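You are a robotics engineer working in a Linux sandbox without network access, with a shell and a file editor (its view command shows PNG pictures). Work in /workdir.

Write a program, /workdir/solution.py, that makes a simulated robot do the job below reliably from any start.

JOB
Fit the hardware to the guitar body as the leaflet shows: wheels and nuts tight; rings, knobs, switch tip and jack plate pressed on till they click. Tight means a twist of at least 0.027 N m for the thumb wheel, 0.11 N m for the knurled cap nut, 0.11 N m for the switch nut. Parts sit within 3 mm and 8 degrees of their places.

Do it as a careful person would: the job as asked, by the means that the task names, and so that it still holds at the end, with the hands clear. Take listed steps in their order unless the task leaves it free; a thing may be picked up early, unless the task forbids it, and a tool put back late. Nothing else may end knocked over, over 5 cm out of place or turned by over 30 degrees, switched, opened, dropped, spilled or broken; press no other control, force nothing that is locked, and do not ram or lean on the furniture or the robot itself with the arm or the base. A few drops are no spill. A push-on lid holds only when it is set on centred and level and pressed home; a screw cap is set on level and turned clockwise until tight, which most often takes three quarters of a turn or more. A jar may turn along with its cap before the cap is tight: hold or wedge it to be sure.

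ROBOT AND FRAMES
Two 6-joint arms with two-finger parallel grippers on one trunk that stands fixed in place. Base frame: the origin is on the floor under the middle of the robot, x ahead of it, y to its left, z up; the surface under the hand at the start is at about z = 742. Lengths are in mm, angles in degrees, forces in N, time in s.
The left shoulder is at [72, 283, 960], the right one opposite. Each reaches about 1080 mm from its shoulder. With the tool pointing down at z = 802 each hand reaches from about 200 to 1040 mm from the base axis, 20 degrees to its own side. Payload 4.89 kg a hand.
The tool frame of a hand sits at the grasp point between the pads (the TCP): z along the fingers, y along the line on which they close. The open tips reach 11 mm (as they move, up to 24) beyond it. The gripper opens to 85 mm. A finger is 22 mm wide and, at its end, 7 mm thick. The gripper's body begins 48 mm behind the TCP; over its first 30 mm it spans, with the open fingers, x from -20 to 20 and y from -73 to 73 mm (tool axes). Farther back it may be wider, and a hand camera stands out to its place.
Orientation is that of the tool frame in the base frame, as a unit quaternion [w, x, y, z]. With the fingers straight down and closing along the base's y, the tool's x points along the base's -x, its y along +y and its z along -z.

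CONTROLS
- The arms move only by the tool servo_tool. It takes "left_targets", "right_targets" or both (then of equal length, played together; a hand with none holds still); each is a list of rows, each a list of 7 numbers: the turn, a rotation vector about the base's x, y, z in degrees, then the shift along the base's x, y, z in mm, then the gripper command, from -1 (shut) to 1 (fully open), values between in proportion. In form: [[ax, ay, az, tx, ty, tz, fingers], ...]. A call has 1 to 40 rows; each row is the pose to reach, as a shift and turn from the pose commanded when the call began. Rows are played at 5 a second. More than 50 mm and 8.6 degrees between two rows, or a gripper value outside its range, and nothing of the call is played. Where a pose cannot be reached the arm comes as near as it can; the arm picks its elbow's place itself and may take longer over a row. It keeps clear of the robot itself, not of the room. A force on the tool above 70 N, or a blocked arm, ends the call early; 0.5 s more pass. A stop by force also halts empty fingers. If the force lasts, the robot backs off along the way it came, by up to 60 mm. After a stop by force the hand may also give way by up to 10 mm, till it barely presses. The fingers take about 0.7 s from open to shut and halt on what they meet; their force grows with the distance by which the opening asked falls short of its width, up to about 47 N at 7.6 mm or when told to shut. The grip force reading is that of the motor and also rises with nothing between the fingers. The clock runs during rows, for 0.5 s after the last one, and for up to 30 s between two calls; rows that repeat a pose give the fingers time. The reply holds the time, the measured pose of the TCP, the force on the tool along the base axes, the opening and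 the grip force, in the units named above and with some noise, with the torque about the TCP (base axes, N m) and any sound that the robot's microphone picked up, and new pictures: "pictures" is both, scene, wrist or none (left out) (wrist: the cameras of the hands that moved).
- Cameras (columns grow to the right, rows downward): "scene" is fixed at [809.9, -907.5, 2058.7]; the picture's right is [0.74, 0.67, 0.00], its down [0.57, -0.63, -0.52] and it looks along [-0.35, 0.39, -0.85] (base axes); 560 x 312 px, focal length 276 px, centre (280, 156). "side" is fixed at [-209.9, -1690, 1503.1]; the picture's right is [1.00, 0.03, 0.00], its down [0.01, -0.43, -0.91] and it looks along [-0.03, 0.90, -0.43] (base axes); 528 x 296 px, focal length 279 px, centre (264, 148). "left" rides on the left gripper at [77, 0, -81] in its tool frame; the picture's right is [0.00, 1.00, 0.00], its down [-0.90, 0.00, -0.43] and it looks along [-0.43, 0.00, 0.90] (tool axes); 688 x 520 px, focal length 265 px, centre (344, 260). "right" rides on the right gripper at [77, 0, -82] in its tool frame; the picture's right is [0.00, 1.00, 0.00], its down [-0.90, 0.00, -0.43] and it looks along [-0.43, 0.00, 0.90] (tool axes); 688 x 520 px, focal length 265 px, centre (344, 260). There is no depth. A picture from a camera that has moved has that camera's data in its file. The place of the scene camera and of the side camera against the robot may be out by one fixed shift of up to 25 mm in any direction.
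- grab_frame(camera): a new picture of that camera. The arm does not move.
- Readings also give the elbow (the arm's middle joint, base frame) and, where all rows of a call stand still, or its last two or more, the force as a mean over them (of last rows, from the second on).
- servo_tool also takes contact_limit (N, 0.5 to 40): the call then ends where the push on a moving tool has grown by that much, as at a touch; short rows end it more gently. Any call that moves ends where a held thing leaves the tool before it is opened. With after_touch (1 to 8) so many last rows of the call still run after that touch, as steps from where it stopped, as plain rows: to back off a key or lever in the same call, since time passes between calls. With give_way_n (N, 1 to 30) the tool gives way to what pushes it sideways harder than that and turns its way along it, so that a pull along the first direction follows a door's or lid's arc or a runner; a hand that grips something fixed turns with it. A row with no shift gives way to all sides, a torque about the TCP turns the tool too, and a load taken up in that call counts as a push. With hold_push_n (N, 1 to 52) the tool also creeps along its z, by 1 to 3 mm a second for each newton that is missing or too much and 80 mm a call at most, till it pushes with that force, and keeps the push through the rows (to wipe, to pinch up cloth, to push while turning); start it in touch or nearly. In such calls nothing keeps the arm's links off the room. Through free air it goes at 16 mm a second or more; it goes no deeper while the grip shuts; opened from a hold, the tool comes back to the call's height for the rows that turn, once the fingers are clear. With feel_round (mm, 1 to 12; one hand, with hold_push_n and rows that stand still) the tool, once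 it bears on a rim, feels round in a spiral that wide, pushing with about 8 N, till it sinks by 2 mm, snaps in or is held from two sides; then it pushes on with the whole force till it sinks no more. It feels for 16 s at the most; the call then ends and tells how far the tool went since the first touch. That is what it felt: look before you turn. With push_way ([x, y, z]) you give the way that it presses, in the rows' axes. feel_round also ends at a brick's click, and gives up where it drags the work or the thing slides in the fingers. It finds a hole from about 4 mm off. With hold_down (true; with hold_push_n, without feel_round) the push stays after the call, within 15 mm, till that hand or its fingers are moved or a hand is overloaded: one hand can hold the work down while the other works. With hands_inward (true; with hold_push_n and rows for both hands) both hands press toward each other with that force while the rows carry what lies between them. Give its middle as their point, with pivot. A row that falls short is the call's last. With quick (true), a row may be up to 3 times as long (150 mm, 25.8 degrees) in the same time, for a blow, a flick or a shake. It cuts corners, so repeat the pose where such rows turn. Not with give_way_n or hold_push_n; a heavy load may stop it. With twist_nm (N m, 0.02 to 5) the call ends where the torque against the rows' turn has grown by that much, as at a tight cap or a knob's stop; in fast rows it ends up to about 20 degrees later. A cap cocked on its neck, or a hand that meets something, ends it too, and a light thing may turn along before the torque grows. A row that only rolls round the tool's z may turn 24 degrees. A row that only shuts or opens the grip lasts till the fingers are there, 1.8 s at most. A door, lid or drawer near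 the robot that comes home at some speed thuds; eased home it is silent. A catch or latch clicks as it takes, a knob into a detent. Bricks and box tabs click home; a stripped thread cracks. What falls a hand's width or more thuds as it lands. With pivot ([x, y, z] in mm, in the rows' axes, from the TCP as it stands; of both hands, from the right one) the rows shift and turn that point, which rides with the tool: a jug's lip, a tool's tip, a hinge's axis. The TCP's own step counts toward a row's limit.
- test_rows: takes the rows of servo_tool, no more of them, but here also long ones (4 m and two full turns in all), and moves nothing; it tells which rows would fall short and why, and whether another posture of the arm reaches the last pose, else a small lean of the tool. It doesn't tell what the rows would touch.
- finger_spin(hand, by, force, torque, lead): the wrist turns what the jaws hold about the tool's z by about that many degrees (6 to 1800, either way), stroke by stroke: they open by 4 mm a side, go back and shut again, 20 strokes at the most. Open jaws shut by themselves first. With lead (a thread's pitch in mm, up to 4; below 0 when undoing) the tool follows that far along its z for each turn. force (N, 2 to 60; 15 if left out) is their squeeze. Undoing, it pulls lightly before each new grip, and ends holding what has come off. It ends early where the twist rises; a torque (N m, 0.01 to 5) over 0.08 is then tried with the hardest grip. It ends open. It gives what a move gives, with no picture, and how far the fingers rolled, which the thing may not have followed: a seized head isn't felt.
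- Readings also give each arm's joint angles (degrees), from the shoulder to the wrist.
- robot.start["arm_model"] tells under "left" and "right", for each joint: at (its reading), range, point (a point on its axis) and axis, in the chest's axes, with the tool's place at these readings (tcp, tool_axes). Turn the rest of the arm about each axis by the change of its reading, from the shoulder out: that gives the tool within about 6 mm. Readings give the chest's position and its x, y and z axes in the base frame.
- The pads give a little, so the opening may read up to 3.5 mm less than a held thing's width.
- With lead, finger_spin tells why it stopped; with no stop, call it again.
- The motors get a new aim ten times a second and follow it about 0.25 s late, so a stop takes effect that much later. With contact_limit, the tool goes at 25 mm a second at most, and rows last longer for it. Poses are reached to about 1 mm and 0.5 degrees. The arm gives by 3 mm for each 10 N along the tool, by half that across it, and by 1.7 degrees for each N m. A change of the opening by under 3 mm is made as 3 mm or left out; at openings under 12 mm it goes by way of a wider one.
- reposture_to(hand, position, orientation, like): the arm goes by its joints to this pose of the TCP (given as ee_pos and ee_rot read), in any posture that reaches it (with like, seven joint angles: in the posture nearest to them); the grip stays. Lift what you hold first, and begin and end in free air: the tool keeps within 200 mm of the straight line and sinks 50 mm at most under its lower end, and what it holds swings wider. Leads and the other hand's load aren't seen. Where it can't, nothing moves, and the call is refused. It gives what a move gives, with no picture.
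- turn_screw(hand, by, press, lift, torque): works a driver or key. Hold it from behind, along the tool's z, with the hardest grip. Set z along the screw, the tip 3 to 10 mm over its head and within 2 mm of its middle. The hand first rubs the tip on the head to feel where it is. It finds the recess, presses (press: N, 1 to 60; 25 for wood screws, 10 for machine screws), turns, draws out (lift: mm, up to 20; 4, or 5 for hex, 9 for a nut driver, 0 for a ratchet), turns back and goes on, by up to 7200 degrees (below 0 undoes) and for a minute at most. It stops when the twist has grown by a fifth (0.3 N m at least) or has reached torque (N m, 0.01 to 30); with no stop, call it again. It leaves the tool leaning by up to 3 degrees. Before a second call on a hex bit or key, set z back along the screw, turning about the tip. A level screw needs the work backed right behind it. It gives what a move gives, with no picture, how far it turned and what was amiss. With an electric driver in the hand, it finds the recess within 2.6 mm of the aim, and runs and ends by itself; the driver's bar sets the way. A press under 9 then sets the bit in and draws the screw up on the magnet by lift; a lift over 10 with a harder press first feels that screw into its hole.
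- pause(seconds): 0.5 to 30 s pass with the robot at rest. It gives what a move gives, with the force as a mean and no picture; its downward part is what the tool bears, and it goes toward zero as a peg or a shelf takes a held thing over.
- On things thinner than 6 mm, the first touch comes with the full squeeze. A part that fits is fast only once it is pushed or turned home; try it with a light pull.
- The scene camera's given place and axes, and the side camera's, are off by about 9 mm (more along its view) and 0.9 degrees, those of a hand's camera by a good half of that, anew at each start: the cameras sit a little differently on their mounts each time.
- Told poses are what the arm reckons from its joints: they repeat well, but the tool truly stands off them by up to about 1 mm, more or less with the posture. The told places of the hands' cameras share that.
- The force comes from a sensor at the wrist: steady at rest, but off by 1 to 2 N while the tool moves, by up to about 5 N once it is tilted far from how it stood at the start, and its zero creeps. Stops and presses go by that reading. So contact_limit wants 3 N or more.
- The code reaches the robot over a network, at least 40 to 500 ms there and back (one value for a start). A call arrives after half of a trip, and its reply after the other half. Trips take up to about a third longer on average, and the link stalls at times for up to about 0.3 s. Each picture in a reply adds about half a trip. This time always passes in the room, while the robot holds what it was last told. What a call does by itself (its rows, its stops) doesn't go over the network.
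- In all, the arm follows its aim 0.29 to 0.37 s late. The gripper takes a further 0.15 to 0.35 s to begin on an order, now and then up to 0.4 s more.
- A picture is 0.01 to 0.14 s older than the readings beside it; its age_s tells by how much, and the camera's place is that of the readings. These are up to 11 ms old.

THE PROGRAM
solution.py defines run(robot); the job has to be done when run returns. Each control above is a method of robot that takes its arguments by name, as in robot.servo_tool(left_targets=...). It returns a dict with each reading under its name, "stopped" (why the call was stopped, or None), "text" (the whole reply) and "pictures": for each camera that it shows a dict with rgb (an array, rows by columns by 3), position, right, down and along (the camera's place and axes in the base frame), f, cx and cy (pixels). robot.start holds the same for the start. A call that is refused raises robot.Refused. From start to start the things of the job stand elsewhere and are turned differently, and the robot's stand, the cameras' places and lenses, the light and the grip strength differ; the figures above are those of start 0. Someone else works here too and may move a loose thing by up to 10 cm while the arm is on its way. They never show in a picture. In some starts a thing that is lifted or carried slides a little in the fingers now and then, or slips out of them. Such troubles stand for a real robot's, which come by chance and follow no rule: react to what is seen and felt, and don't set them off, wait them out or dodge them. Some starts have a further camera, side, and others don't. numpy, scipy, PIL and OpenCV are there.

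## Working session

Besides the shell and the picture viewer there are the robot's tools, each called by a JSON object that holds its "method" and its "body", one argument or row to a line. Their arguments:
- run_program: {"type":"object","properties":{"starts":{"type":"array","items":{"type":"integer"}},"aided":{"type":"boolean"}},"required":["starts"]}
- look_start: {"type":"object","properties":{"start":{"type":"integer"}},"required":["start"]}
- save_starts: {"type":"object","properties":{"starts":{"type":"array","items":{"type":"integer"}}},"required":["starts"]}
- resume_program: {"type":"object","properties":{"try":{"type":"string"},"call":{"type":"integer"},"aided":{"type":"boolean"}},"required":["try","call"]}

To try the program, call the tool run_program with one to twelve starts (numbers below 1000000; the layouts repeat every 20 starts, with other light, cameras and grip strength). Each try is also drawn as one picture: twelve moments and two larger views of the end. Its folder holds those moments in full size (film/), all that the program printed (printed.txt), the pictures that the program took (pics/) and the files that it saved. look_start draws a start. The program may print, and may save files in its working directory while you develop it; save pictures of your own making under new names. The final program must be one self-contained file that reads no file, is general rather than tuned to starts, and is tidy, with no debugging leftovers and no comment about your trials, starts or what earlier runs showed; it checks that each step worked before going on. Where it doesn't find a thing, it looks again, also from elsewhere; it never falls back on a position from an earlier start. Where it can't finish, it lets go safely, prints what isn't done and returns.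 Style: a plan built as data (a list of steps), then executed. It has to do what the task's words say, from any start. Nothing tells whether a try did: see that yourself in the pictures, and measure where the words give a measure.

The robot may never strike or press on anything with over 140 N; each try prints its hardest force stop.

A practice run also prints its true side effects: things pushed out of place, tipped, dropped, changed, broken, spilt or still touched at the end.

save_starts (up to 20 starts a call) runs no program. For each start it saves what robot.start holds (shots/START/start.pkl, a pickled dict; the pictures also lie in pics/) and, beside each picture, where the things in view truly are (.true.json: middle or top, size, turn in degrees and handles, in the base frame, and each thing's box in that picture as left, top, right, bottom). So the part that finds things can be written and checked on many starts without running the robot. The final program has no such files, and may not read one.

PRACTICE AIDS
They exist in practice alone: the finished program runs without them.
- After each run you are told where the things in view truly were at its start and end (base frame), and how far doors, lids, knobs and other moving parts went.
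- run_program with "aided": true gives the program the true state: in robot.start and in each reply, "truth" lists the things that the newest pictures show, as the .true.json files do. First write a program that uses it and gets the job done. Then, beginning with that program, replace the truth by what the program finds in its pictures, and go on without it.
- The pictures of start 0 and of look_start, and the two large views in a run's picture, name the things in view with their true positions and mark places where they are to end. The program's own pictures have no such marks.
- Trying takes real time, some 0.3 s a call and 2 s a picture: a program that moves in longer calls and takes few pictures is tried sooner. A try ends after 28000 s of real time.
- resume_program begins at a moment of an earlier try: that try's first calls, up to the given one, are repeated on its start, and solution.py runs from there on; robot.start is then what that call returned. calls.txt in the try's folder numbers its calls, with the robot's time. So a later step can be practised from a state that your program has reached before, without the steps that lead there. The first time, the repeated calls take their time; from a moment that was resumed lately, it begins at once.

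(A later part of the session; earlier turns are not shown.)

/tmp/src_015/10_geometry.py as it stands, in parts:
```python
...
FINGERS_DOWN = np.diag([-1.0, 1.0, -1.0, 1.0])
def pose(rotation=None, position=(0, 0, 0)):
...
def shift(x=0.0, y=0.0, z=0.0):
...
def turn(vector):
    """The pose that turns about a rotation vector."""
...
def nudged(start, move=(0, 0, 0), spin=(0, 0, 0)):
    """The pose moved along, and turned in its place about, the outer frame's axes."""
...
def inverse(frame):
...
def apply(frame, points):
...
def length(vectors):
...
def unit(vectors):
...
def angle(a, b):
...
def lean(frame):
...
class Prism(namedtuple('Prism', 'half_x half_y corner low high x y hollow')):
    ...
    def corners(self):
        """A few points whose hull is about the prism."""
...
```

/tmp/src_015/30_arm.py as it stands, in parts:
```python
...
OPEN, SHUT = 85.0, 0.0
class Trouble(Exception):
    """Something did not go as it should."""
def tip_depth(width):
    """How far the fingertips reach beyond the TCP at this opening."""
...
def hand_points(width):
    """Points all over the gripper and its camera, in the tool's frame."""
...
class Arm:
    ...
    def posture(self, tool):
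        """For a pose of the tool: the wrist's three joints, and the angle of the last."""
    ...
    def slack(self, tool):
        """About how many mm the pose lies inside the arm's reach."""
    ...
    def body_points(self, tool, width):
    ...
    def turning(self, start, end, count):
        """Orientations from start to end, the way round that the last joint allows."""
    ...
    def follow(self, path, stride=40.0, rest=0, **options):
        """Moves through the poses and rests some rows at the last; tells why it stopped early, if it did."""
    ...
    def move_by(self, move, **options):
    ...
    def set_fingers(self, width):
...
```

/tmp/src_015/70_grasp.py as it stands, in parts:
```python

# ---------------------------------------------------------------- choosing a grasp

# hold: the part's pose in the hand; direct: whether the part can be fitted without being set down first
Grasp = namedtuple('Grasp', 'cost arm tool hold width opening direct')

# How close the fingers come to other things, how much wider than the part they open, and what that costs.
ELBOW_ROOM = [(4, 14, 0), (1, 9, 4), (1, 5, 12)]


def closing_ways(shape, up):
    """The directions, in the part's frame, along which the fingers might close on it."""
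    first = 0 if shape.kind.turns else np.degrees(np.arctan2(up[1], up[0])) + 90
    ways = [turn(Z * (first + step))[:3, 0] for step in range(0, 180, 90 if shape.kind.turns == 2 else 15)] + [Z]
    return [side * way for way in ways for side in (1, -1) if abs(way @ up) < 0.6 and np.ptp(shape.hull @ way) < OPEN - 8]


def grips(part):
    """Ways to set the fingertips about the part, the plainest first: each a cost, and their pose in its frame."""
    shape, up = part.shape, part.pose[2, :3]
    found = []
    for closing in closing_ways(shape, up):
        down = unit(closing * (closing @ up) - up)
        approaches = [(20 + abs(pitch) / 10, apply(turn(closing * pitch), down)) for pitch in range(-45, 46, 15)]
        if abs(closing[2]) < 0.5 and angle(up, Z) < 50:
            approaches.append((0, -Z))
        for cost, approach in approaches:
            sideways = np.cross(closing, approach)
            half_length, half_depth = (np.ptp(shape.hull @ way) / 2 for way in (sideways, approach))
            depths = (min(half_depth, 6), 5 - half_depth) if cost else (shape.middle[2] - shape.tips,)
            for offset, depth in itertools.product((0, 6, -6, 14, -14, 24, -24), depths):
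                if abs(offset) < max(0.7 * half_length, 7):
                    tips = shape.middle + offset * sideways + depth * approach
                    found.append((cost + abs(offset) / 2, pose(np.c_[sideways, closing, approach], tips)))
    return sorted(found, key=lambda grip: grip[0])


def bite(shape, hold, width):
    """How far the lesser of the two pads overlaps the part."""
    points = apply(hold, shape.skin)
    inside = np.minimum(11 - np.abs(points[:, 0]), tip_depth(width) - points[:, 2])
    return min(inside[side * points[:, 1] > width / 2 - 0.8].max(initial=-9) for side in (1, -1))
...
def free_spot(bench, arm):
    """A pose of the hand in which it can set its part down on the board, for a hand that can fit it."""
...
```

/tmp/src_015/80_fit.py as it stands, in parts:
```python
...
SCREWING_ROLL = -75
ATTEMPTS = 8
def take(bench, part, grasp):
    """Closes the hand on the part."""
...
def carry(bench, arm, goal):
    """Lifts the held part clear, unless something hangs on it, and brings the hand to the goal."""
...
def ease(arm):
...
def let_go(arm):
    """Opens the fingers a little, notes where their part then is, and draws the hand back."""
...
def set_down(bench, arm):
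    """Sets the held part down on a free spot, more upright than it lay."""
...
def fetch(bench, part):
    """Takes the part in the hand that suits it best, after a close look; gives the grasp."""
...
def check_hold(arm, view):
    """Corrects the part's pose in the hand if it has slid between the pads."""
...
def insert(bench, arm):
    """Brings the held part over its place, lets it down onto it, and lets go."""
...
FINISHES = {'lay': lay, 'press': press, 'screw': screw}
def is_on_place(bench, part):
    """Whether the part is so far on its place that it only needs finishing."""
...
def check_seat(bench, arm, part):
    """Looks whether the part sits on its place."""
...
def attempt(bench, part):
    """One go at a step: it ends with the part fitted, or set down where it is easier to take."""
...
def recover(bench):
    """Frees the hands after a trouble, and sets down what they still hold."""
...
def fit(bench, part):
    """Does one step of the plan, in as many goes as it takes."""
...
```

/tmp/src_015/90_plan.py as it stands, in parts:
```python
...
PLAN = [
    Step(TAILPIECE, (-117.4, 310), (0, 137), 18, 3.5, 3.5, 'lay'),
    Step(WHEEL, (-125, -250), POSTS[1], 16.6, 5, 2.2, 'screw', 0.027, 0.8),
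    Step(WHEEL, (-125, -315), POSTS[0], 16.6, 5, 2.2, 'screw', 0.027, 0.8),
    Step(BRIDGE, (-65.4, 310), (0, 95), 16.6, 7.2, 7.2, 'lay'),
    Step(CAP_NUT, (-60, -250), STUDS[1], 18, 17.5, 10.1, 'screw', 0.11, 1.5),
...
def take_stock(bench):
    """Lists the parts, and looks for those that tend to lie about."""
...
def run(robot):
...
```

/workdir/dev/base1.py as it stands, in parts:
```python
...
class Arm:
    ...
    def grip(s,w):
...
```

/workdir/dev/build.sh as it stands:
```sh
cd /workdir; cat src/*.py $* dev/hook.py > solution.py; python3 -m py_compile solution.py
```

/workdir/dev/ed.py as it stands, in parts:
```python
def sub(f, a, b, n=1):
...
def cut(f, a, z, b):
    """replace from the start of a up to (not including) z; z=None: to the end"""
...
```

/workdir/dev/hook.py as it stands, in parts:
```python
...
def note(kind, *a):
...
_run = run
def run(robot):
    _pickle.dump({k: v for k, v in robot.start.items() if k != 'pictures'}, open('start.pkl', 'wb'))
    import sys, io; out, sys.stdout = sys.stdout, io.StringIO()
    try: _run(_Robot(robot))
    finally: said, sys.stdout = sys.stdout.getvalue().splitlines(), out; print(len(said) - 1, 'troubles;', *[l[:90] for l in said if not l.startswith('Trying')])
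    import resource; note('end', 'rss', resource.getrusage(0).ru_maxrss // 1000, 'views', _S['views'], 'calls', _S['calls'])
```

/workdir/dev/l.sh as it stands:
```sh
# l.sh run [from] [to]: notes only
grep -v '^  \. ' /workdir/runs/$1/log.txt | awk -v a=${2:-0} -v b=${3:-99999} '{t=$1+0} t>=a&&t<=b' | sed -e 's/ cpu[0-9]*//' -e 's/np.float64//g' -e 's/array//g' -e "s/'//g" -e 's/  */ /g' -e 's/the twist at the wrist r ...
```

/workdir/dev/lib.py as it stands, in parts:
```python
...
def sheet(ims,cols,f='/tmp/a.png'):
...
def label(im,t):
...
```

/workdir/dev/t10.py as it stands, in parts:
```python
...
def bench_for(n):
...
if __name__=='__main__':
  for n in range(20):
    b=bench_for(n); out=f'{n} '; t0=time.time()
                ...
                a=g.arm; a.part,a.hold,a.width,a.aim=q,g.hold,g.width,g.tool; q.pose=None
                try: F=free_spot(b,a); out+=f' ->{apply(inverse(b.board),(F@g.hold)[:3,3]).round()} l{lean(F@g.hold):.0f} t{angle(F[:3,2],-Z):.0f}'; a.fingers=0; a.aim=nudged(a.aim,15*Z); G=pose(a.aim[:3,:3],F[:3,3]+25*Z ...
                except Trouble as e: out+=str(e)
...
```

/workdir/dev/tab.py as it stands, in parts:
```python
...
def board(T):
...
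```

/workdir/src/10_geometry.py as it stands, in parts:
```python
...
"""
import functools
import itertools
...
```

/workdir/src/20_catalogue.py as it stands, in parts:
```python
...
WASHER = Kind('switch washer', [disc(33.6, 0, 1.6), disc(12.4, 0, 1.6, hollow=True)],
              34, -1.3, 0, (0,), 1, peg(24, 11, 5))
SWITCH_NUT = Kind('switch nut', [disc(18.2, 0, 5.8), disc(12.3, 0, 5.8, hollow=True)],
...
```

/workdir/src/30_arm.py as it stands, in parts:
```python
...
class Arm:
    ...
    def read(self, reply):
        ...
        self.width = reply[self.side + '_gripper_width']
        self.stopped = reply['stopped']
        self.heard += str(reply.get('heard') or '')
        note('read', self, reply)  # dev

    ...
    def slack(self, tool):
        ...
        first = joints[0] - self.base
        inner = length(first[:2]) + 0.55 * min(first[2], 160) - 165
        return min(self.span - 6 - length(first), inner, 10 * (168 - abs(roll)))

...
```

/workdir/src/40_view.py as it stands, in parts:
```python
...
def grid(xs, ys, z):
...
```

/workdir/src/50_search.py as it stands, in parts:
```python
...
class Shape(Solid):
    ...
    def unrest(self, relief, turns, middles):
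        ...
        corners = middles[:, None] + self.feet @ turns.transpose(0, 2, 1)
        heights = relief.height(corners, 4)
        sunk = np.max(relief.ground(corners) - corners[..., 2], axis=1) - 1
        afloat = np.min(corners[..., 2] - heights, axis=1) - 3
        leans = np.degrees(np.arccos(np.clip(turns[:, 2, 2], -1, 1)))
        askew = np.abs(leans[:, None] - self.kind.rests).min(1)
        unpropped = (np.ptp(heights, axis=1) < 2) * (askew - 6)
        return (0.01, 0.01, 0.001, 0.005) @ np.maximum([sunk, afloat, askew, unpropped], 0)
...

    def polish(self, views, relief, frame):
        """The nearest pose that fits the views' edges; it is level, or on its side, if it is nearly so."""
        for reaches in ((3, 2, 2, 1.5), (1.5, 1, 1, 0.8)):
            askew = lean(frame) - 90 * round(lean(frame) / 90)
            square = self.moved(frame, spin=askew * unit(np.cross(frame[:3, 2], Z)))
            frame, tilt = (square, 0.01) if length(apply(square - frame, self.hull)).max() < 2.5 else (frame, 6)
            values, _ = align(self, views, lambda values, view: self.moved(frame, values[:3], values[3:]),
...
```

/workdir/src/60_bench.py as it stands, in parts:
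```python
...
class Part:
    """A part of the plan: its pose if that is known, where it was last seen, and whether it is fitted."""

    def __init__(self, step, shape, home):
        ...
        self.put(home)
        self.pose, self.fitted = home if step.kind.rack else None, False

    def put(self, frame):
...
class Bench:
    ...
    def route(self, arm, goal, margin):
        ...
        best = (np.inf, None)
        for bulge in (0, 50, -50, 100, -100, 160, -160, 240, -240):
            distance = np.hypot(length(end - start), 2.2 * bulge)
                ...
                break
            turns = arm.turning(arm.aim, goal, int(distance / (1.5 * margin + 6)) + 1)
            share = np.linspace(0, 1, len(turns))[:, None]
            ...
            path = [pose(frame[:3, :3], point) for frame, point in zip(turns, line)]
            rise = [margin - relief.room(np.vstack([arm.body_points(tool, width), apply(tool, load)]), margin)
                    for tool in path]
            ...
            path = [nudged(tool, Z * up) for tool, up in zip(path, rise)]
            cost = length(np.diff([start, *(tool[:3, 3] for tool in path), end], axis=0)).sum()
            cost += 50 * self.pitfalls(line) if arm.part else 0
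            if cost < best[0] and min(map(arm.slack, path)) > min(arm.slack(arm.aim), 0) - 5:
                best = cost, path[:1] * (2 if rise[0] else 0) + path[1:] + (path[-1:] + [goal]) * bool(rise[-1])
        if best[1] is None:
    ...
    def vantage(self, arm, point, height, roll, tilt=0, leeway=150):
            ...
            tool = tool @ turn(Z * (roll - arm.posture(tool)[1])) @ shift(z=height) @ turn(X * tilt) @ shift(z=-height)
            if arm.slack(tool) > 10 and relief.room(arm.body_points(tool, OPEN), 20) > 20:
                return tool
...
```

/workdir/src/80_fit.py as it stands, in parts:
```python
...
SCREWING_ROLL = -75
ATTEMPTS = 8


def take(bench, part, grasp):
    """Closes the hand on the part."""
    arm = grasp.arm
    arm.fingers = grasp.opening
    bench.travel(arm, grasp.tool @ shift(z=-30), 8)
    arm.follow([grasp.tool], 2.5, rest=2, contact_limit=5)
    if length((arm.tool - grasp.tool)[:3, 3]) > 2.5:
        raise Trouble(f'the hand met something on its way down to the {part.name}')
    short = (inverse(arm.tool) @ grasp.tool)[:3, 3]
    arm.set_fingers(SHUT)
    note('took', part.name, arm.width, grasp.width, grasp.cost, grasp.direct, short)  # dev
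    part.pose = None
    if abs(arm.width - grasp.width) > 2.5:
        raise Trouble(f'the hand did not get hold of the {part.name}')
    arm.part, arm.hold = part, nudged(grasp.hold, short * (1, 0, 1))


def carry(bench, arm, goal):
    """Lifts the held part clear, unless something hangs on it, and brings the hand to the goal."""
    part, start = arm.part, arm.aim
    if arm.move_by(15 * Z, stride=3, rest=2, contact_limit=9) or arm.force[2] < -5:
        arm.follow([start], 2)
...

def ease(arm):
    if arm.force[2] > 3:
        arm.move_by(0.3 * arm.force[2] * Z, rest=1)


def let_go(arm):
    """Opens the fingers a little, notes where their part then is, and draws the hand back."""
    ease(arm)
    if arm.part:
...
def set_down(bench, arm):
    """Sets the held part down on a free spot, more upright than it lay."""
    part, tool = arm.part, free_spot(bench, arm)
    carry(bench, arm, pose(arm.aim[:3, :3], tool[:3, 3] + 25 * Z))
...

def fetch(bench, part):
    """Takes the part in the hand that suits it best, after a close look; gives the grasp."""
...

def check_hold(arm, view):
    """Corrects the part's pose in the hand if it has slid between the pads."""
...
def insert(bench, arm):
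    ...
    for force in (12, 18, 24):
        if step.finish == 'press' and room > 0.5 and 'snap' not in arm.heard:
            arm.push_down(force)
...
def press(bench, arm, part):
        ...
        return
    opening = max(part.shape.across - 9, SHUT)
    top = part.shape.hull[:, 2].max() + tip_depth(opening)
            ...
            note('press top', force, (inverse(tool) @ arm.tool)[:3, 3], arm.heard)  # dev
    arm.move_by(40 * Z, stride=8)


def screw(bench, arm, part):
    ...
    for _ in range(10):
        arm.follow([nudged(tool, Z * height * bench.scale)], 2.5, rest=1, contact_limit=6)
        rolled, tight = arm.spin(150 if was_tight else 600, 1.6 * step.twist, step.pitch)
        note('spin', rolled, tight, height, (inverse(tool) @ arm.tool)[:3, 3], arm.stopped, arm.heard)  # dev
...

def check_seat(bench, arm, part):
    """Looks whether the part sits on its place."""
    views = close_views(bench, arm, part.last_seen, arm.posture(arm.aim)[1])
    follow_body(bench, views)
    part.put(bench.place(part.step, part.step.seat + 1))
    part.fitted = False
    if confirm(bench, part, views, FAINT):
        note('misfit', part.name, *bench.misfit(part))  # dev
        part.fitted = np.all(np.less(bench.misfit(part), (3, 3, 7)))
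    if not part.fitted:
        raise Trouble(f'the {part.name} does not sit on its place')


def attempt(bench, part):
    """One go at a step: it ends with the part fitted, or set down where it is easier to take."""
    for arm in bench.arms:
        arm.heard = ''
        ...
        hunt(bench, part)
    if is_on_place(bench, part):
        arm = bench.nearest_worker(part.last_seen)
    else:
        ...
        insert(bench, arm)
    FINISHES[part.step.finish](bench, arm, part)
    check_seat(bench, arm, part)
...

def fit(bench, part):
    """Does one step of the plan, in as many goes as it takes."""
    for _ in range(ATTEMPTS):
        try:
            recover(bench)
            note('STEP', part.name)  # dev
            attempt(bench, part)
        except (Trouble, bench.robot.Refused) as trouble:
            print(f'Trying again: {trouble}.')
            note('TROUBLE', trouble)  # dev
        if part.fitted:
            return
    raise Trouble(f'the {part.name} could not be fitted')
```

```bash
cd /workdir; cat > /tmp/e3.py <<'E'
import sys; sys.path.insert(0,'dev')
from ed import *
sub('50',"""        heights = relief.height(corners, 4)
        sunk = np.max(relief.ground(corners) - corners[..., 2], axis=1) - 1
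        afloat = np.min(corners[..., 2] - heights, axis=1) - 3
""","""        ground = relief.ground(corners)
        sunk = np.max(ground - corners[..., 2], axis=1) - 1
        afloat = np.min(corners[..., 2] - relief.height(corners, 4), axis=1) - 3
""")
sub('50',"np.ptp(heights, axis=1) < 2","np.ptp(ground, axis=1) < 2")
sub('20',"34, -1.3, 0, (0,), 1","34, -3, 0, (0,), 1")
sub('30',"min(first[2], 160) - 165","min(first[2], 160) - 177")
sub('30',"self.stopped = reply['stopped']\n","self.stopped = reply['stopped'] or ('it fell short' if 'out of reach' in reply['text'] else None)\n")
sub('60',"""where it was last seen, and whether it is fitted.""","""where it was last seen, the grasps tried, and if it is fitted.""")
sub('60',"""        self.pose, self.fitted = home if step.kind.rack else None, False
""","""        self.pose = home if step.kind.rack else None
        self.fitted, self.attempts, self.tried = False, 0, []
""")
cut('60',"        for bulge in (0, 50","            turns = arm.turning",'''        for berth, bulge in itertools.product((20, 8), (0, 50, -50, 100, -100, 160, -160, 240, -240)):
            distance, risk = np.hypot(length(end - start), 2.2 * bulge), 10 * (20 - berth)
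            if distance + risk > best[0]:
                continue
''')
sub('60',"apply(tool, load)]), margin)","apply(tool, load)]), margin, berth)")
cut('60',"            cost = length(np.diff","                best = cost,",'''            slack = min(map(arm.slack, path))
            cost = length(np.diff([start, *(tool[:3, 3] for tool in path), end], axis=0)).sum()
            cost += risk + 5 * max(25 - slack, 0) + (50 * self.pitfalls(line) if arm.part else 0)
            if cost < best[0] and slack > min(arm.slack(arm.aim), 0) - 5:
''')
sub('60',"relief.room(arm.body_points(tool, OPEN), 20) > 20","relief.room(arm.body_points(tool, OPEN), 20, 20) > 20")
open('src/70_grasp.py','w').write('''

# ---------------------------------------------------------------- choosing a grasp

# hold:   the part's pose in the hand
# bite:   how far the pads overlap the part
# direct: whether the part can be fitted without being set down first
Grasp = namedtuple('Grasp', 'cost arm tool hold width opening bite direct')

# How close the fingers come to other things, how much wider than the part they open, and what that costs.
ELBOW_ROOM = [(4, 14, 0), (1, 9, 4), (1, 5, 12)]


def closing_ways(shape, up):
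    """The directions, in the part's frame, along which the fingers might close on it."""
    first = 0 if shape.kind.turns else np.degrees(np.arctan2(up[1], up[0])) + 90
    ways = [turn(Z * (first + step))[:3, 0] for step in range(0, 180, 180 // (shape.kind.turns or 12))] + [Z]
    return [side * way for way in ways for side in (1, -1)
            if abs(way @ up) < 0.6 and np.ptp(shape.hull @ way) < OPEN - 8]


def grips(part):
    """Ways to set the fingertips about the part, the plainest first: each a cost, and their pose in its frame."""
    shape, up = part.shape, part.pose[2, :3]
    found = []
    for closing in closing_ways(shape, up):
        down = unit(closing * (closing @ up) - up)
        approaches = [(20 + abs(pitch) / 10, apply(turn(closing * pitch), down)) for pitch in range(-45, 46, 15)]
        if abs(closing[2]) < 0.5 and angle(up, Z) < 50:
            approaches.append((0, -Z))
        for cost, approach in approaches:
            sideways = np.cross(closing, approach)
            half_length, half_depth = (np.ptp(shape.hull @ way) / 2 for way in (sideways, approach))
            depths = (min(half_depth, 6), 5 - half_depth) if cost else (shape.middle[2] - shape.tips,)
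            for offset, depth in itertools.product(7 * np.arange(-6, 7), depths):
                if abs(offset) < (half_length + 6 if shape.kind.turns else 8):
                    tips = shape.middle + offset * sideways + depth * approach
                    found.append((cost + abs(offset) / 2, pose(np.c_[sideways, closing, approach], tips)))
    return sorted(found, key=lambda grip: grip[0])


def bite(shape, closing, hold, width):
    """How far the lesser of the two pads overlaps its side of the part."""
    points, across = apply(hold, shape.skin), (shape.skin - shape.middle) @ closing
    inside = np.minimum(11 - np.abs(points[:, 0]), tip_depth(width) - points[:, 2])
    return min(inside[side * across > width / 2 - 0.8].max(initial=-9) for side in (1, -1))


def is_alike(tool, other):
    between = inverse(tool) @ other
    return length(between[:3, 3]) < 10 and abs(between[1, 1]) > 0.9 and between[2, 2] > 0.99


def choose_grasp(bench, part, arms):
    """The best way for one of these arms to take the part, or None."""
    relief, shape, best, least = bench.relief(part), part.shape, None, np.inf
    sways = [0] if bench.is_racked(part) else [0, 12, -12]
    for (cost, tips), arm, sway in itertools.product(grips(part), arms, sways):
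        cost += abs(sway) + 3 * (arm is not bench.nearest_worker(part.last_seen))
        if cost >= least:
            continue
        width = np.ptp(shape.hull @ tips[:3, 1])
        deepest = part.pose @ tips @ turn(X * sway) @ shift(z=-tip_depth(width))
        if min(arm.slack(deepest), arm.slack(nudged(deepest, 25 * Z))) < 0:
            continue
        for margin, play, price in ELBOW_ROOM:
            opening = min(width + play, OPEN)
            back = max(0.4 - hand_room(relief, arm, deepest, (width, opening), margin), 0) / -deepest[2, 2]
            tool, hold = deepest @ shift(z=-back), shift(z=back + tip_depth(width)) @ inverse(tips)
            overlap = bite(shape, tips[:3, 1], inverse(tool) @ part.pose, width)
            share = overlap / min(0.7 * shape.thickness, 4)
            total = cost + price + 100 * max(1 - share, 0) + back / 2 + abs(arm.posture(tool)[1]) / 60
            total += 25 * sum(is_alike(tool, other) for other in part.tried)
            if share < 0.55 or total >= least or any(
                    hand_room(relief, arm, tool @ shift(z=-way), (opening,), margin) < 0 for way in (0, 8, 16, 28)):
                continue
            direct = not sway and placing(bench, relief, arm, part, hold) is not None
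            total += 0 if direct else 30 + righting(shape, tool, hold, width)[0]
            if total < least:
                best, least = Grasp(total, arm, tool, hold, width, opening, overlap, direct), total
    return best


def hand_room(relief, arm, tool, widths, margin):
    return min(relief.room(arm.body_points(tool, width), margin, 20 if margin > 1 else 8) for width in widths)


def overhang(shape, hold):
    """How far beside the middle of the pads the middle of the held part lies."""
    return abs(apply(hold, shape.middle)[0])


def placing(bench, relief, arm, part, hold):
    """How the part, held so, is best turned about its z on its place; None if the hand can't bring it there."""
    step, shape = part.step, part.shape
    by_corners = shape.kind.turns and np.abs(hold[1, :shape.kind.turns // 2]).max() < 0.99
    if angle(hold[:3, 2], -Z) > 14 or by_corners or overhang(shape, hold) > 24:
        return None
    options, may_fall = [], np.clip(step.meets - step.seat - 4, 0, 7) * (step.finish != 'screw')
    for yaw in np.arange(0, 360, 360 / (shape.kind.turns or 12)):
        tool = bench.place(step, step.seat) @ turn(Z * yaw) @ inverse(hold)
        rooms = [hand_room(relief, arm, tool, (shape.across, shape.across + 7), margin) for margin in (1, 4)]
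        if min(arm.slack(tool), arm.slack(nudged(tool, 40 * Z))) > 0 and rooms[0] > -may_fall:
            wanted = SCREWING_ROLL if step.finish == 'screw' else 0
            options.append((abs(arm.posture(tool)[1] - wanted) + 20 * (rooms[0] - rooms[1]), yaw))
    return turn(Z * min(options)[1]) if options else None


def righting(shape, tool, hold, width):
    """How to lean the hand so that the part, let go on a level top, ends as upright as can be; with its cost."""
    apart = angle(hold[:3, 2], -Z)
    axis = unit(np.cross(-Z, hold[:3, 2])) if apart < 170 else -Y
    slants = np.unique(np.minimum(np.arange(0, 56, 5), apart))
    options = []
    for leaning in [pose(tool[:3, :3])] + [FINGERS_DOWN @ turn(-axis * slant) for slant in slants]:
        frame = leaning @ hold
        hand_low = min((hand_points(round(opening)) @ leaning[2, :3]).min() for opening in (width, width + 5))
        part_low = apply(frame, shape.hull)[:, 2].min()
        fall = max(part_low - hand_low, 0)
        tumble = max(fall + apply(frame, shape.middle)[2] - part_low - shape.middle[2] - 7, 0)
        quarters = np.searchsorted((35, 135), angle(frame[2, :3] / np.ptp(shape.hull, axis=0), Z))
        options.append((60 * quarters + 0.4 * abs(lean(frame) - 90 * quarters) + 3 * fall + 15 * tumble, leaning))
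    return min(options, key=lambda option: option[0])


def free_spots(bench, arm):
    """Poses of the hand in which it can set its part down on the board, the roomiest and nearest first."""
    part, relief, top = arm.part, bench.relief(), bench.board[2, 3]
    leaning = righting(part.shape, arm.aim, arm.hold, arm.width)[1]
    place = bench.place(part.step, part.step.seat + 25) @ FINGERS_DOWN
    fitters = [worker for worker in bench.workers if worker.slack(place) > 0]
    spots = apply(bench.board, grid(np.arange(-120, 121, 20), np.arange(-380, 381, 20), 0).reshape(-1, 3))
    crowding = sum(np.clip(relief.height(spots, margin) - top, 0, 50) for margin in (20, 40, 60, 80))
    spots = spots[np.argsort(crowding + 0.15 * length(spots - arm.aim[:3, 3]))]
    for spot, yaw in itertools.product(spots, range(0, 360, 45)):
        tool = turn(Z * yaw) @ leaning
        points = apply(tool @ arm.hold, part.shape.points)
        offset = spot - (*points.mean(0)[:2], points[:, 2].min())
        tool, points = nudged(tool, offset), points + offset
        if relief.height(points, 20).max() > top + 1 or relief.ground(spot + 1.5 * (points - spot)).min() < top - 1:
            continue
        again = pose(FINGERS_DOWN[:3, :3], spot + 25 * Z)
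        if any(fitter.slack(again) > 20 and hand_room(relief, fitter, again, (50,), 8) > 0 for fitter in fitters):
            if arm.slack(tool) > 20 and hand_room(relief, arm, nudged(tool, 15 * Z), (arm.width + 10,), 8) > 8:
                yield tool


def best_spot(bench, arm):
    """Of some free spots, the one from which the part is best taken up again."""
    def effort(tool):
        lying, frame = copy.copy(arm.part), tool @ arm.hold
        lying.put(lying.shape.squared(frame))
        grasp = choose_grasp(bench, lying, [arm])
        return grasp.cost if grasp else np.inf

    tools = list(itertools.islice(free_spots(bench, arm), 6))
    if not tools:
        raise Trouble(f'there is no free spot for the {arm.part.name}')
    return min(tools, key=effort)
''')
sub('10',"import functools","import copy\nimport functools")
sub('50',"""    def polish(self""",'''    def squared(self, frame):
        """The nearest pose in which the part is upright, on its side or on its head."""
        askew = lean(frame) - 90 * round(lean(frame) / 90)
        return self.moved(frame, spin=askew * unit(np.cross(frame[:3, 2], Z)))

    def polish(self''')
sub('50',"""            askew = lean(frame) - 90 * round(lean(frame) / 90)
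            square = self.moved(frame, spin=askew * unit(np.cross(frame[:3, 2], Z)))
""","""            square = self.squared(frame)
""")
sub('dev/t10.py',"free_spot(b,a)","best_spot(b,a)")
sub('dev/t10.py',"for n in range(20):","for n in map(int,sys.argv[1:]):")
E
python3 /tmp/e3.py; cd dev; (python3 t10.py 0 1 2 3 4 5 6 7 8 > /tmp/o1 2>&1 & python3 t10.py 9 10 11 12 13 14 15 16 17 18 19 > /tmp/o2 2>&1; wait); cat /tmp/o1 /tmp/o2
```

```text
0 lrrlrrllllllrrrrrrrr 2s
1 lrrlrrllllllrrrrrrrr 2s
2 lrrlrrllllllrrrrrrrr 2s
3 lrrl [cap nut r c30 lean0 w14+14 ->[-100. -180.    0.] l0 t0]rl [black pickup l c62 lean45 w65+14 ->[ 20. 260.   0.] l0 t45] [white pickup l c71 lean19 w65+9 ->[ 80. 260.   0.] l0 t15]lllrrrrrrrr 65s
4 lrrlrrl [black pickup l c113 lean15 w69+14 ->[ 64. 251.   9.] l90 t15]llllrrrrrrrr 30s
5 rrrrrrrr [white pickup r c15 lean17 w17+9]rrrrrrrrrrr 2s
6 lrrlrrl [black pickup l c62 lean30 w67+14 ->[-100.  377.    3.] l20 t40]llllrrrrrrrr 9s
7 rrrrrrrrrrrrrrrrrrrr 2s
8 lrrlrrllllllrrrrrrrr 2s
9 lrrlrrllllllrrrrrrrr 2s
10 lrrlrrll [white pickup l c115 lean15 w24+14 ->[ 26. 233.   9.] l90 t15]lllrrrrrrrr 25s
11 lrrlrrll [white pickup l c18 lean0 w17+9]lllrrrrrrrr 2s
12 lrrlrr [silver pickup l c35 lean0 w68+9 ->[-100.  380.    0.] l0 t0] [black pickup l c39 lean0 w68+9 ->[-80. 380.   0.] l0 t0]llllrrrrrrrr 4s
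13 lrrllrll [white pickup l c114 lean30 w26+14 ->[ 86. 252.   9.] l90 t30]lllrrrrrrrr 28s
14 lrrlrrl [black pickup l c138 lean12 w25+9 ->[ 79. 270.   9.] l90 t0]llllrrrrrrrr 20s
15  [tailpiece l c45 lean0 w18+14 ->[ 20. 260.   0.] l0 t0]rrlrr [silver pickup l c52 lean18 w68+14 ->[ 80. 260.   0.] l0 t25]lllllrrrrrrrr 6s
16 lrrlrrllllllrrrrrrrr 2s
17 lrrlrrllllllrrrrrrrr 2s
18 lrrlrrllllllrrrrrrrr 2s
19 lrrlrrllllllrrrrrrrr 2s
```

```bash
cd /workdir; grep -h 'took .*pickup\|took tail' runs/015_start{212,215,203,205}/log.txt; cat > /tmp/q.py <<'E'
import sys; sys.path.insert(0,'/workdir/dev')
from t10 import *
ims=[]
for n in (12,14,15,3):
    b=bench_for(n); R=b.relief(); h=R.widened[0][830:1170,130:650]-b.board[2,3]
    im=cv2.applyColorMap(np.clip((h+15)*3,0,255).astype(np.uint8),cv2.COLORMAP_TURBO)[...,::-1]; ims.append(label(im,n))
sheet(ims,2)
E
python3 /tmp/q.py
```

```text
196s cpu32 took tailpiece 17.6 17.548 1.389 True [-0.09  0.16 -0.16]
1108s cpu42 took silver pickup 68.4 68.242 31.461 False [ 0.03 -0.21 -0.27]
1138s cpu43 took silver pickup 37.2 37.046 1.406 True [0.02 0.13 0.56]
1179s cpu45 took black pickup 68.0 68.242 38.391 False [ 0.29 -0.06  0.37]
1210s cpu46 took black pickup 17.6 17.548 1.399 True [ 0.38 -0.41 -0.12]
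1248s cpu47 took white pickup 17.6 17.548 0.353 True [ 0.26 -0.14 -0.1 ]
228s cpu29 took tailpiece 17.6 17.548 17.184 True [-0.35 -0.04  0.23]
209s cpu31 took tailpiece 16.8 16.678 1.396 True [0.18 0.35 0.18]
1075s cpu59 took silver pickup 35.2 35.209 0.921 True [-0.41  0.14 -0.41]
1119s cpu66 took black pickup 64.9 64.859 57.51 False [0.2  0.22 0.34]
1187s cpu70 took black pickup 16.8 16.678 0.553 True [-0.15  0.25  0.  ]
1229s cpu72 took white pickup 66.5 64.859 69.656 False [ 0.08  0.27 -0.04]
1265s cpu72 took white pickup 16.8 16.678 2.54 True [ 0.13 -0.28  0.24]
164s cpu28 took tailpiece 16.8 16.821 0.739 True [-0.08 -0.01  0.3 ]
1064s cpu38 took silver pickup 35.7 35.511 0.562 True [ 0.17 -0.2  -0.06]
1102s cpu39 took black pickup 16.8 16.821 0.29 True [ 0.02 -0.3  -0.04]
1146s cpu43 took white pickup 16.8 16.821 36.808 True [ 0.14 -0.44 -0.14]
```

View /tmp/a.png

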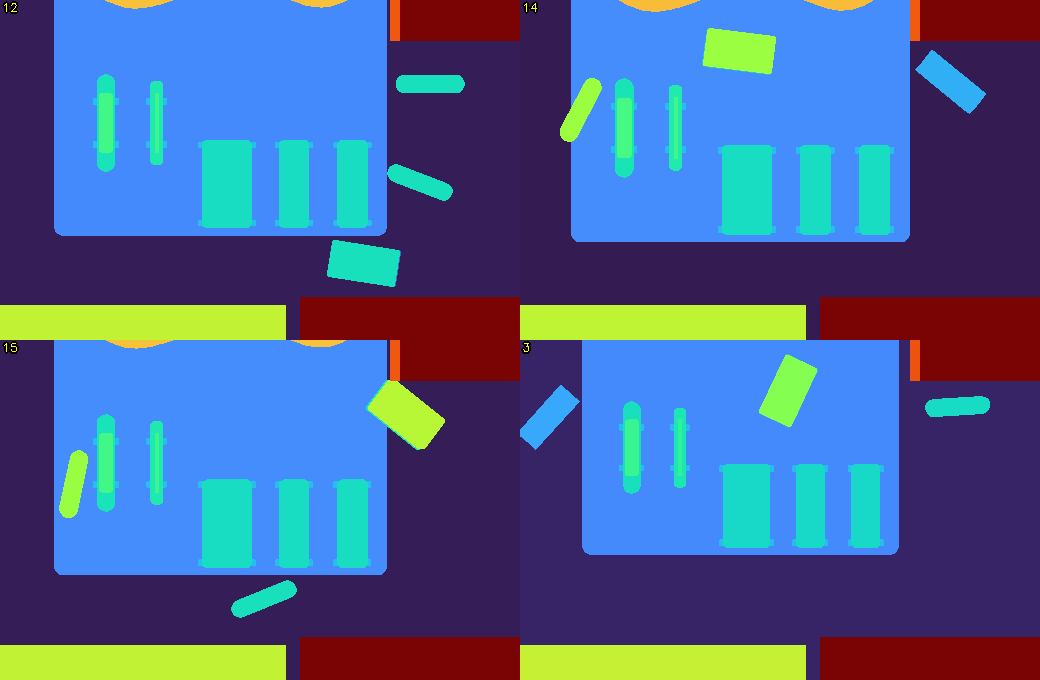

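```bash
cd /workdir; cat > /tmp/e4.py <<'E'
import sys; sys.path.insert(0,'dev')
from ed import *
sub('70',"overhang(shape, hold) > 24","overhang(shape, hold) > 30")
sub('70',"    return min(tools, key=effort)","    return min(tools, key=effort) if lean(tools[0] @ arm.hold) > 45 else tools[0]")
cut('80',"def take(","def carry(",'''def take(bench, part, grasp):
    """Closes the hand on the part; for one that lies low, the fingertips first feel for the top it lies on."""
    arm, is_low = grasp.arm, grasp.bite < 2
    part.tried.append(grasp.tool)
    arm.fingers = grasp.opening
    bench.travel(arm, grasp.tool @ shift(z=-30), 8)
    if not arm.follow([grasp.tool @ shift(z=-3 * is_low)], 2.5, rest=2, contact_limit=5) and is_low:
        arm.follow([grasp.tool @ shift(z=4)], 1, contact_limit=4)
    if length((arm.tool - grasp.tool)[:3, 3]) > 3:
        raise Trouble(f'the hand met something on its way down to the {part.name}')
    short = (inverse(arm.tool) @ grasp.tool)[:3, 3]
    arm.set_fingers(SHUT)
    note('took', part.name, arm.width, grasp.width, grasp.cost, grasp.direct, short, 'bite', grasp.bite, 'lean', round(angle(grasp.tool[:3, 2], -Z)), 'off', round(overhang(part.shape, grasp.hold)))  # dev
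    part.pose = None
    if not -2.5 < arm.width - grasp.width < (2.5 if grasp.direct else 5):
        raise Trouble(f'the hand did not get hold of the {part.name}')
    arm.part, arm.hold = part, nudged(grasp.hold, short * (1, 0, 1))
    ease(arm)


''')
cut('80',"def ease(","def let_go(",'''def ease(arm):
    """Takes the push off the hand."""
    for _ in range(3):
        if arm.force[2] > 4:
            arm.move_by(0.33 * arm.force[2] * Z, stride=8, rest=1)


''')
sub('80',"free_spot(bench, arm)","best_spot(bench, arm)")
sub('80',"if step.finish == 'press' and room > 0.5 and 'snap' not in arm.heard:","if step.finish == 'press' and room > 0.5 and overhang(part.shape, arm.hold) < 4 and 'snap' not in arm.heard:")
sub('80',"opening = max(part.shape.across - 9, SHUT)","opening = part.shape.across - 7 if part.shape.kind.turns else SHUT")
sub('80',"    arm.move_by(40 * Z, stride=8)\n","    ease(arm)\n    arm.set_fingers(arm.width + 5)\n    arm.move_by(25 * Z, stride=8)\n")
sub('80',"""        arm.follow([nudged(tool, Z * height * bench.scale)], 2.5, rest=1, contact_limit=6)
""","""        centred = tool[:3, 3] + Z * height * bench.scale
        arm.follow([pose(frame[:3, :3], centred) for frame in arm.turning(arm.aim, tool, 1)], 2.5, contact_limit=6)
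""")
cut('80',"def check_seat(","def attempt(",'''def check_seat(bench, arm, part):
    """Looks whether the part sits on its place, and whether those that lie loose next to it still do."""
    views = close_views(bench, arm, part.last_seen, arm.posture(arm.aim)[1])
    follow_body(bench, views)
    loose = [other for other in bench.parts if other.fitted and other.step.finish == 'lay'
             and length(np.subtract(other.step.place, part.step.place)) < 62]
    for each in [part] + loose:
        each.put(bench.place(each.step, each.step.seat + 1))
        each.fitted = confirm(bench, each, views, FAINT) and np.all(np.less(bench.misfit(each), (3, 3, 7)))
        note('misfit', each.name, each.fitted, *(bench.misfit(each) if each.pose is not None else []))  # dev
    for each in [part] + loose:
        if not each.fitted:
            raise Trouble(f'the {each.name} does not sit on its place')


''')
cut('80',"def fit(",None,'''def fit(bench, part):
    """Has one more go at a step, unless it has had enough."""
    part.attempts += 1
    if part.attempts > ATTEMPTS:
        raise Trouble(f'the {part.name} could not be fitted')
    try:
        recover(bench)
        note('STEP', part.name)  # dev
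        attempt(bench, part)
    except (Trouble, bench.robot.Refused) as trouble:
        print(f'Trying again: {trouble}.')
        note('TROUBLE', trouble)  # dev


def withdraw(bench, arm):
    """Lets go of what the hand holds, on whatever is under it, and takes the hand out of the way."""
    with contextlib.suppress(Trouble, bench.robot.Refused):
        if arm.part:
            arm.move_by((bench.board[2, 3] - arm.aim[2, 3]) * Z, stride=2, contact_limit=4)
            let_go(arm)
    try:
        bench.park(arm)
    except (Trouble, bench.robot.Refused):
        arm.move_by(80 * Z)
''')
sub('10',"import copy","import contextlib\nimport copy")
sub('80',"ATTEMPTS = 8","ATTEMPTS = 14")
cut('90',"def run(",None,'''def run(robot):
    bench = Bench(robot)
    try:
        find_body(bench)
        take_stock(bench)
        while waiting := [part for part in bench.parts if not part.fitted]:
            fit(bench, waiting[0])
    except (Trouble, robot.Refused) as trouble:
        print(f'Stopped: {trouble}.')
        with contextlib.suppress(Trouble, robot.Refused):
            recover(bench)
    for arm in bench.arms:
        withdraw(bench, arm)
    undone = [step.kind.name for step, part in itertools.zip_longest(PLAN, bench.parts) if not (part and part.fitted)]
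    print('Not fitted: ' + ', '.join(undone) if undone else 'All parts are fitted.')
''')
E
python3 /tmp/e4.py; for r in 203 205 206 210 212 214 219; do t=$(grep 'STEP jack' runs/015_start$r/log.txt | head -1 | cut -ds -f1); echo $r; sh dev/l.sh 015_start$r $t 9999 | grep -E 'STEP|down|press|push|felt|spin' | sed -e 's/^[0-9]*s //' -e 's/\[.*\]//' -e 's/\(\.[0-9]\)[0-9]*/\1/g' -e 's/STEP /\n  /' | awk '/^down/{printf "d%s/%s ",$2,$5; next} {printf "%s ",$0}' | sed -e 's/press/p/g' -e 's/  */ /g'; echo; done
```

```text
203
 jack plate d-2.0/-10.8 pushed -8.6 p top 12 p top 22 p top 32 snap switch washer d1.9/1.5 switch nut d8.6/0.6 spin 600.0 False 8.6 None spin 600.0 False 7.0 None spin 600.0 False 5.3 None spin 600.0 False 3.6 None spin 9.0 True 2.3 TW spin 0.0 True 2.3 TW switch tip d20.6/13.5 p 12 18.4 p 18 14.3 snap cream knob d5.0/2 p 12 4.8 p 18 4.7 p 24 3.8 snap cream knob d5.9/2 p 12 5.7 p 18 5.7 p 24 5.6 p top 12 p top 22 p top 32 snap black knob d4.9/2 p 12 4.6 p 18 4.5 p 24 3.9 snap black knob d5.0/2 p 12 4.8 p 18 4.7 p 24 4.6 p top 12 p top 22 p top 32 snap 
205
 jack plate d-10.3/-10.5 p top 12 p top 22 p top 32 snap switch washer switch washer d2.0/2.1 switch nut d6.2/0.8 spin 600.0 False 6.2 None spin 600.0 False 4.6 None spin 600.0 False 2.9 None spin 18.0 True 2.3 TW spin 0.0 True 2.3 TW switch tip d21.4/13.5 felt 16.3 stopped in row 8 (right hand): it sank and bears again, or is held from two sides; the commanded pose is now the measured one cream knob d4.9/2 p 12 4.6 p 18 3.6 snap cream knob d5.9/2 p 12 5.7 p 18 4.6 snap black knob d4.9/2 p 12 4.8 p 18 4.7 p 24 4.5 p top 12 p top 22 p top 32 snap black knob d13.0/2 pushed 4.8 p 12 4.7 p 18 3.6 snap 
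206
 jack plate d-9.4/-10.0 p top 12 p top 22 p top 32 snap switch washer d3.1/2.7 switch nut d7.0/0.6 spin 600.0 False 7.0 None spin 600.0 False 5.3 None spin 600.0 False 3.7 None spin 129.0 True 2.3 TW spin 1.0 True 2.3 TW switch tip d21.5/13.5 felt 15.3 stopped in row 8 (right hand): it sank and bears again, or is held from two sides; the commanded pose is now the measured one cream knob d5.8/2 p 12 5.5 p 18 5.5 p 24 5.4 p top 12 p top 22 p top 32 snap cream knob d5.0/2 p 12 4.7 p 18 4.5 p 24 3.7 snap black knob d5.3/2 p 12 5.1 p 18 5.0 p 24 3.8 snap black knob d4.9/2 p 12 4.7 p 18 4.6 p 24 3.6 snap 
210
 jack plate d-10.3/-10.1 p top 12 p top 22 p top 32 snap switch washer d2.1/1.9 switch nut d8.5/0.8 spin 600.0 False 8.5 None spin 600.0 False 6.9 None spin 600.0 False 5.2 None spin 423.0 True 3.5 TW spin 1.0 True 2.4 TW switch tip d21.6/13.5 felt 15.4 stopped in row 8 (right hand): it sank and bears again, or is held from two sides; the commanded pose is now the measured one cream knob d12.9/2 pushed 4.7 p 12 4.6 p 18 4.5 p 24 3.4 snap cream knob d4.9/2 p 12 4.8 p 18 4.7 p 24 4.6 p top 12 p top 22 p top 32 snap black knob d5.4/2 p 12 5.2 p 18 5.2 p 24 5.0 p top 12 p top 22 p top 32 snap black knob d5.2/2 p 12 4.9 p 18 4.0 snap 
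212
 jack plate d-11.0/-11.2 p top 12 p top 22 p top 32 snap switch washer d1.7/2.2 switch nut d10.1/0.7 spin 600.0 False 8.7 None spin 600.0 False 7.0 None spin 600.0 False 5.3 None spin 600.0 False 3.7 None spin 232.0 True 2.3 TW spin 0.0 True 2.3 TW switch tip d21.2/13.5 felt 15.5 stopped in row 8 (right hand): it sank and bears again, or is held from two sides; the commanded pose is now the measured one cream knob d5.8/2 p 12 5.6 p 18 4.5 snap cream knob d6.0/2 p 12 5.8 p 18 5.7 p 24 4.8 snap black knob d3.8/2 p 12 3.6 p 18 3.6 p 24 3.5 p top 12 p top 22 p top 32 snap black knob d5.3/2 p 12 3.7 snap 
214
 jack plate d-10.2/-9.6 p top 12 p top 22 snap switch washer d2.6/2.3 switch nut d7.5/0.6 spin 600.0 False 7.5 None spin 600.0 False 5.9 None spin 600.0 False 4.2 None spin 345.0 True 2.5 TW spin 0.0 True 2.3 TW switch tip d21.0/13.5 felt 19.0 stopped in row 8 (right hand): it sank and bears again, or is held from two sides; the commanded pose is now the measured one p 12 15.0 snap cream knob d5.4/2 p 12 5.3 p 18 5.2 p 24 5.2 p top 12 p top 22 p top 32 snap cream knob d5.6/2 p 12 4.3 snap black knob d5.0/2 p 12 4.8 p 18 4.7 p 24 4.6 p top 12 p top 22 p top 32 snap black knob d5.2/2 p 12 5.0 p 18 4.9 p 24 3.9 snap 
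219
 jack plate d-9.9/-10.0 p top 12 p top 22 p top 32 snap switch washer d1.6/1.6 switch nut d7.5/0.6 spin 600.0 False 7.5 None spin 600.0 False 5.8 None spin 600.0 False 4.1 None spin 221.0 True 2.5 TW spin 0.0 True 2.3 TW switch tip d22.1/13.5 pushed 21.7 felt 19.5 stopped in row 8 (right hand): it sank and bears again, or is held from two sides; the commanded pose is now the measured one p 12 15.7 snap cream knob d5.4/2 p 12 5.3 p 18 5.2 p 24 5.1 p top 12 p top 22 p top 32 snap cream knob d5.5/2 p 12 5.3 p 18 5.2 p 24 5.1 p top 12 p top 22 p top 32 snap black knob d13.3/2 pushed 4.7 p 12 4.6 p 18 4.6 p 24 4.5 p top 12 p top 22 p top 32 snap black knob d4.1/2 p 12 3.9 p 18 3.8 p 24 3.8 p top 12 p top 22 p top 32 snap 
```

```bash
cd /workdir; grep -h -B3 'slipped out' runs/01[45]*/log.txt | sed -e 's/  */ /g' | cut -c1-260; python3 dev/tr.py 015_start200 white;  python3 dev/tr.py 015_start206 narrow;  python3 dev/tr.py 015_start201 jack;  python3 dev/tr.py 014_start2 wheel
```

```text
1030s cpu41 took white pickup 17.1 17.351 1.33 True [-0.36 -0.13 0.29]
 . 1032.7 l [870.1 344.5 799.3] [ 0.4 0. -76. ] F [-0.5 -0.2 -1.3] M [ 0.01 -0.09 0. ] w 17.1 61.4 
 . 1034.4 l [866.6 296.4 852.9] [ 0.4 0.1 -68.2] F [-0.1 0.1 -0.4] M [-0.01 -0.02 0. ] w 0.0 47.3 stopped in row 6 (left hand): the held thing left the tool; the commanded pose is now the measured one
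1034s cpu41 TROUBLE the white pickup slipped out of the hand
--
 . 1531.8 r [ 676.2 -562.4 783.3] [ 11.1 -6. -57.7] F [-0.2 0.7 -1.2] M [-0.08 -0.02 -0.07] w 33.2 42.6 
 . 1540.6 r [553.5 6.4 841.1] [ 0.3 -0.5 -7.5] F [ 0.1 0.5 -0.8] M [-0.06 0. 0. ] w 33.2 42.7 
 . 1541.2 r [554. 8.4 841.6] [ 0.3 -0.5 -7.5] F [-0.6 0. 2. ] M [-0.02 0.05 0.01] w 0.0 33.5 stopped in row 1 (right hand): the held thing left the tool; the commanded pose is now the measured one
1541s cpu72 TROUBLE the jack plate slipped out of the hand
--
1261s cpu53 took narrow ring 28.8 28.746 1.424 True [ 0.4 0.37 -0.42]
 . 1263.6 l [773.1 300.6 808.7] [ 0. 0.3 -84.5] F [ 0. -1. 0.4] M [0.16 0.03 0. ] w 28.8 50.8 
 . 1265.9 l [841.4 184.1 847.2] [ 0.2 0.2 -58.2] F [-0.1 -0.2 0.1] M [0.07 0.03 0.01] w 0.0 35.9 stopped in row 9 (left hand): the held thing left the tool; the commanded pose is now the measured one
1266s cpu53 TROUBLE the narrow ring slipped out of the hand
015_start200 v003 5.6  | white pickup [871. 343. 755.] yaw 14.0 tilt 0
015_start200 v087 1040.9 white pickup | white pickup [868. 315. 755.] yaw 10.0 tilt 0
015_start200 v095 1096.3 white pickup | white pickup [ 688. -106.  816.] yaw 94.0 tilt 0
015_start200 v096 1108.3 white pickup | white pickup [ 688. -107.  794.] yaw 94.0 tilt 0
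015_start206 v003 4.8  | narrow pickup ring [830. 306. 772.] yaw 6.0 tilt 0
015_start206 v003 4.8  | narrow pickup ring [773. 301. 772.] yaw 6.0 tilt 0
015_start206 v106 1274.9 narrow ring | narrow pickup ring [835. 200. 765.] yaw 27.0 tilt 0
015_start206 v114 1326.4 narrow ring | narrow pickup ring [739. -77. 824.] yaw 95.0 tilt 4
015_start206 v115 1345.9 narrow ring | narrow pickup ring [737. -78. 805.] yaw 96.0 tilt 0
015_start206 v119 1373.8 narrow ring | narrow pickup ring [ 743. -130.  823.] yaw 96.0 tilt 2
015_start206 v120 1392.9 narrow ring | narrow pickup ring [ 743. -130.  805.] yaw 96.0 tilt 0
015_start201 v003 5.0  | jack plate [ 664. -571.  745.] yaw 33.0 tilt 0
015_start201 v148 1549.6 jack plate | jack plate [565.  14. 802.] yaw 50.0 tilt 54
014_start2 v003 4.9  | thumb wheel [ 551. -316.  757.] yaw -89.0 tilt 0
014_start2 v006 19.4  | thumb wheel [ 552. -377.  757.] yaw -89.0 tilt 0
014_start2 v053 293.2 thumb wheel | thumb wheel [696.   1. 813.] yaw 1.0 tilt 0
014_start2 v054 406.4 thumb wheel | thumb wheel [696.   1. 793.] yaw -73.0 tilt 0
014_start2 v058 434.3 thumb wheel | thumb wheel [ 540. -354.  751.] yaw -86.0 tilt 0
014_start2 v066 488.6 thumb wheel | thumb wheel [628.   0. 813.] yaw 55.0 tilt 0
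014_start2 v067 601.5 thumb wheel | thumb wheel [627.   0. 793.] yaw -19.0 tilt 0
014_start2 v072 652.5 bridge | thumb wheel [694.   1. 793.] yaw -72.0 tilt 0
014_start2 v077 867.4 cap nut | thumb wheel [624.  -1. 793.] yaw -19.0 tilt 0
```

```bash
cd /workdir; cat > /tmp/e5.py <<'E'
import sys; sys.path.insert(0,'dev')
from ed import *
sub('80',"opening = part.shape.across - 7 if part.shape.kind.turns else SHUT","opening = part.shape.across - 8")
cut('80',"def fetch(","def check_hold(",'''def size_up(bench, part):
    """Looks closely at the part with the hand that suits it best, and chooses the grasp."""
    grasp = choose_grasp(bench, part, bench.workers)
    arm = grasp.arm if grasp else bench.nearest_worker(part.last_seen)
    if not confirm(bench, part, close_views(bench, arm, part.last_seen, arm.posture(grasp.tool)[1] if grasp else 45)):
        raise Trouble(f'the {part.name} is not where it was')
    return choose_grasp(bench, part, [arm])


''')
cut('80',"    if is_on_place(bench, part):\n        arm = bench","    FINISHES[part",'''    grasp = None if is_on_place(bench, part) else size_up(bench, part)
    arm = grasp.arm if grasp else bench.nearest_worker(part.last_seen)
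    if not is_on_place(bench, part):
        if not grasp:
            raise Trouble(f'no hand can get at the {part.name}')
        take(bench, part, grasp)
        if not grasp.direct:
            return set_down(bench, arm)
        insert(bench, arm)
''')
E
python3 /tmp/e5.py; cat > dev/drops.py <<'E'


# practice only: no screwing, and parts are let fall on the way to test the recovery
for _i, _s in enumerate(PLAN):
    if _s.finish == 'screw': PLAN[_i] = _s._replace(seat=_s.rests - .5)
    if _s.kind is BRIDGE: PLAN[_i] = _s._replace(rests=9.6, seat=9.6)
FINISHES['screw'] = lay
ATTEMPTS = 9
_R = np.random.default_rng(); _travel = Bench.travel; _fit = fit
def _travel2(s, arm, goal, margin=20):
    p = arm.part
    if p and not hasattr(p, 'dice') and length((goal - s.place(p.step, 0))[:2, 3]) < 35:
        p.dice = _R.random()
        if p.dice < {'cream knob': .35, 'black knob': .35}.get(p.name, .55):
            path = s.route(arm, goal, margin); path = path[:1 + int(len(path) * _R.random())]
            arm.follow(path, 20, rest=1); arm.part = None; arm.set_fingers(arm.width + 12); arm.part = p
            note('DROP', p.name, apply(inverse(s.board), (arm.tool @ arm.hold)[:3, 3]).round())
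            arm.set_fingers(SHUT)
    _travel(s, arm, goal, margin)
Bench.travel = _travel2
def fit(bench, part):
    try:
        if _S['t'] > 4200: raise KeyError
        t = part.__dict__.setdefault('t0', _S['t'])
        if _S['t'] - t > 700: raise Trouble('too long')
        _fit(bench, part)
    except (Trouble, KeyError) as e:
        note('GAVEUP', part.name, e); print('gave up', part.name); part.fitted = True; part.step = part.step._replace(finish='screw'); PLAN.append(part.step)
E
sh dev/build.sh dev/drops.py
```

```text
(no output)
```

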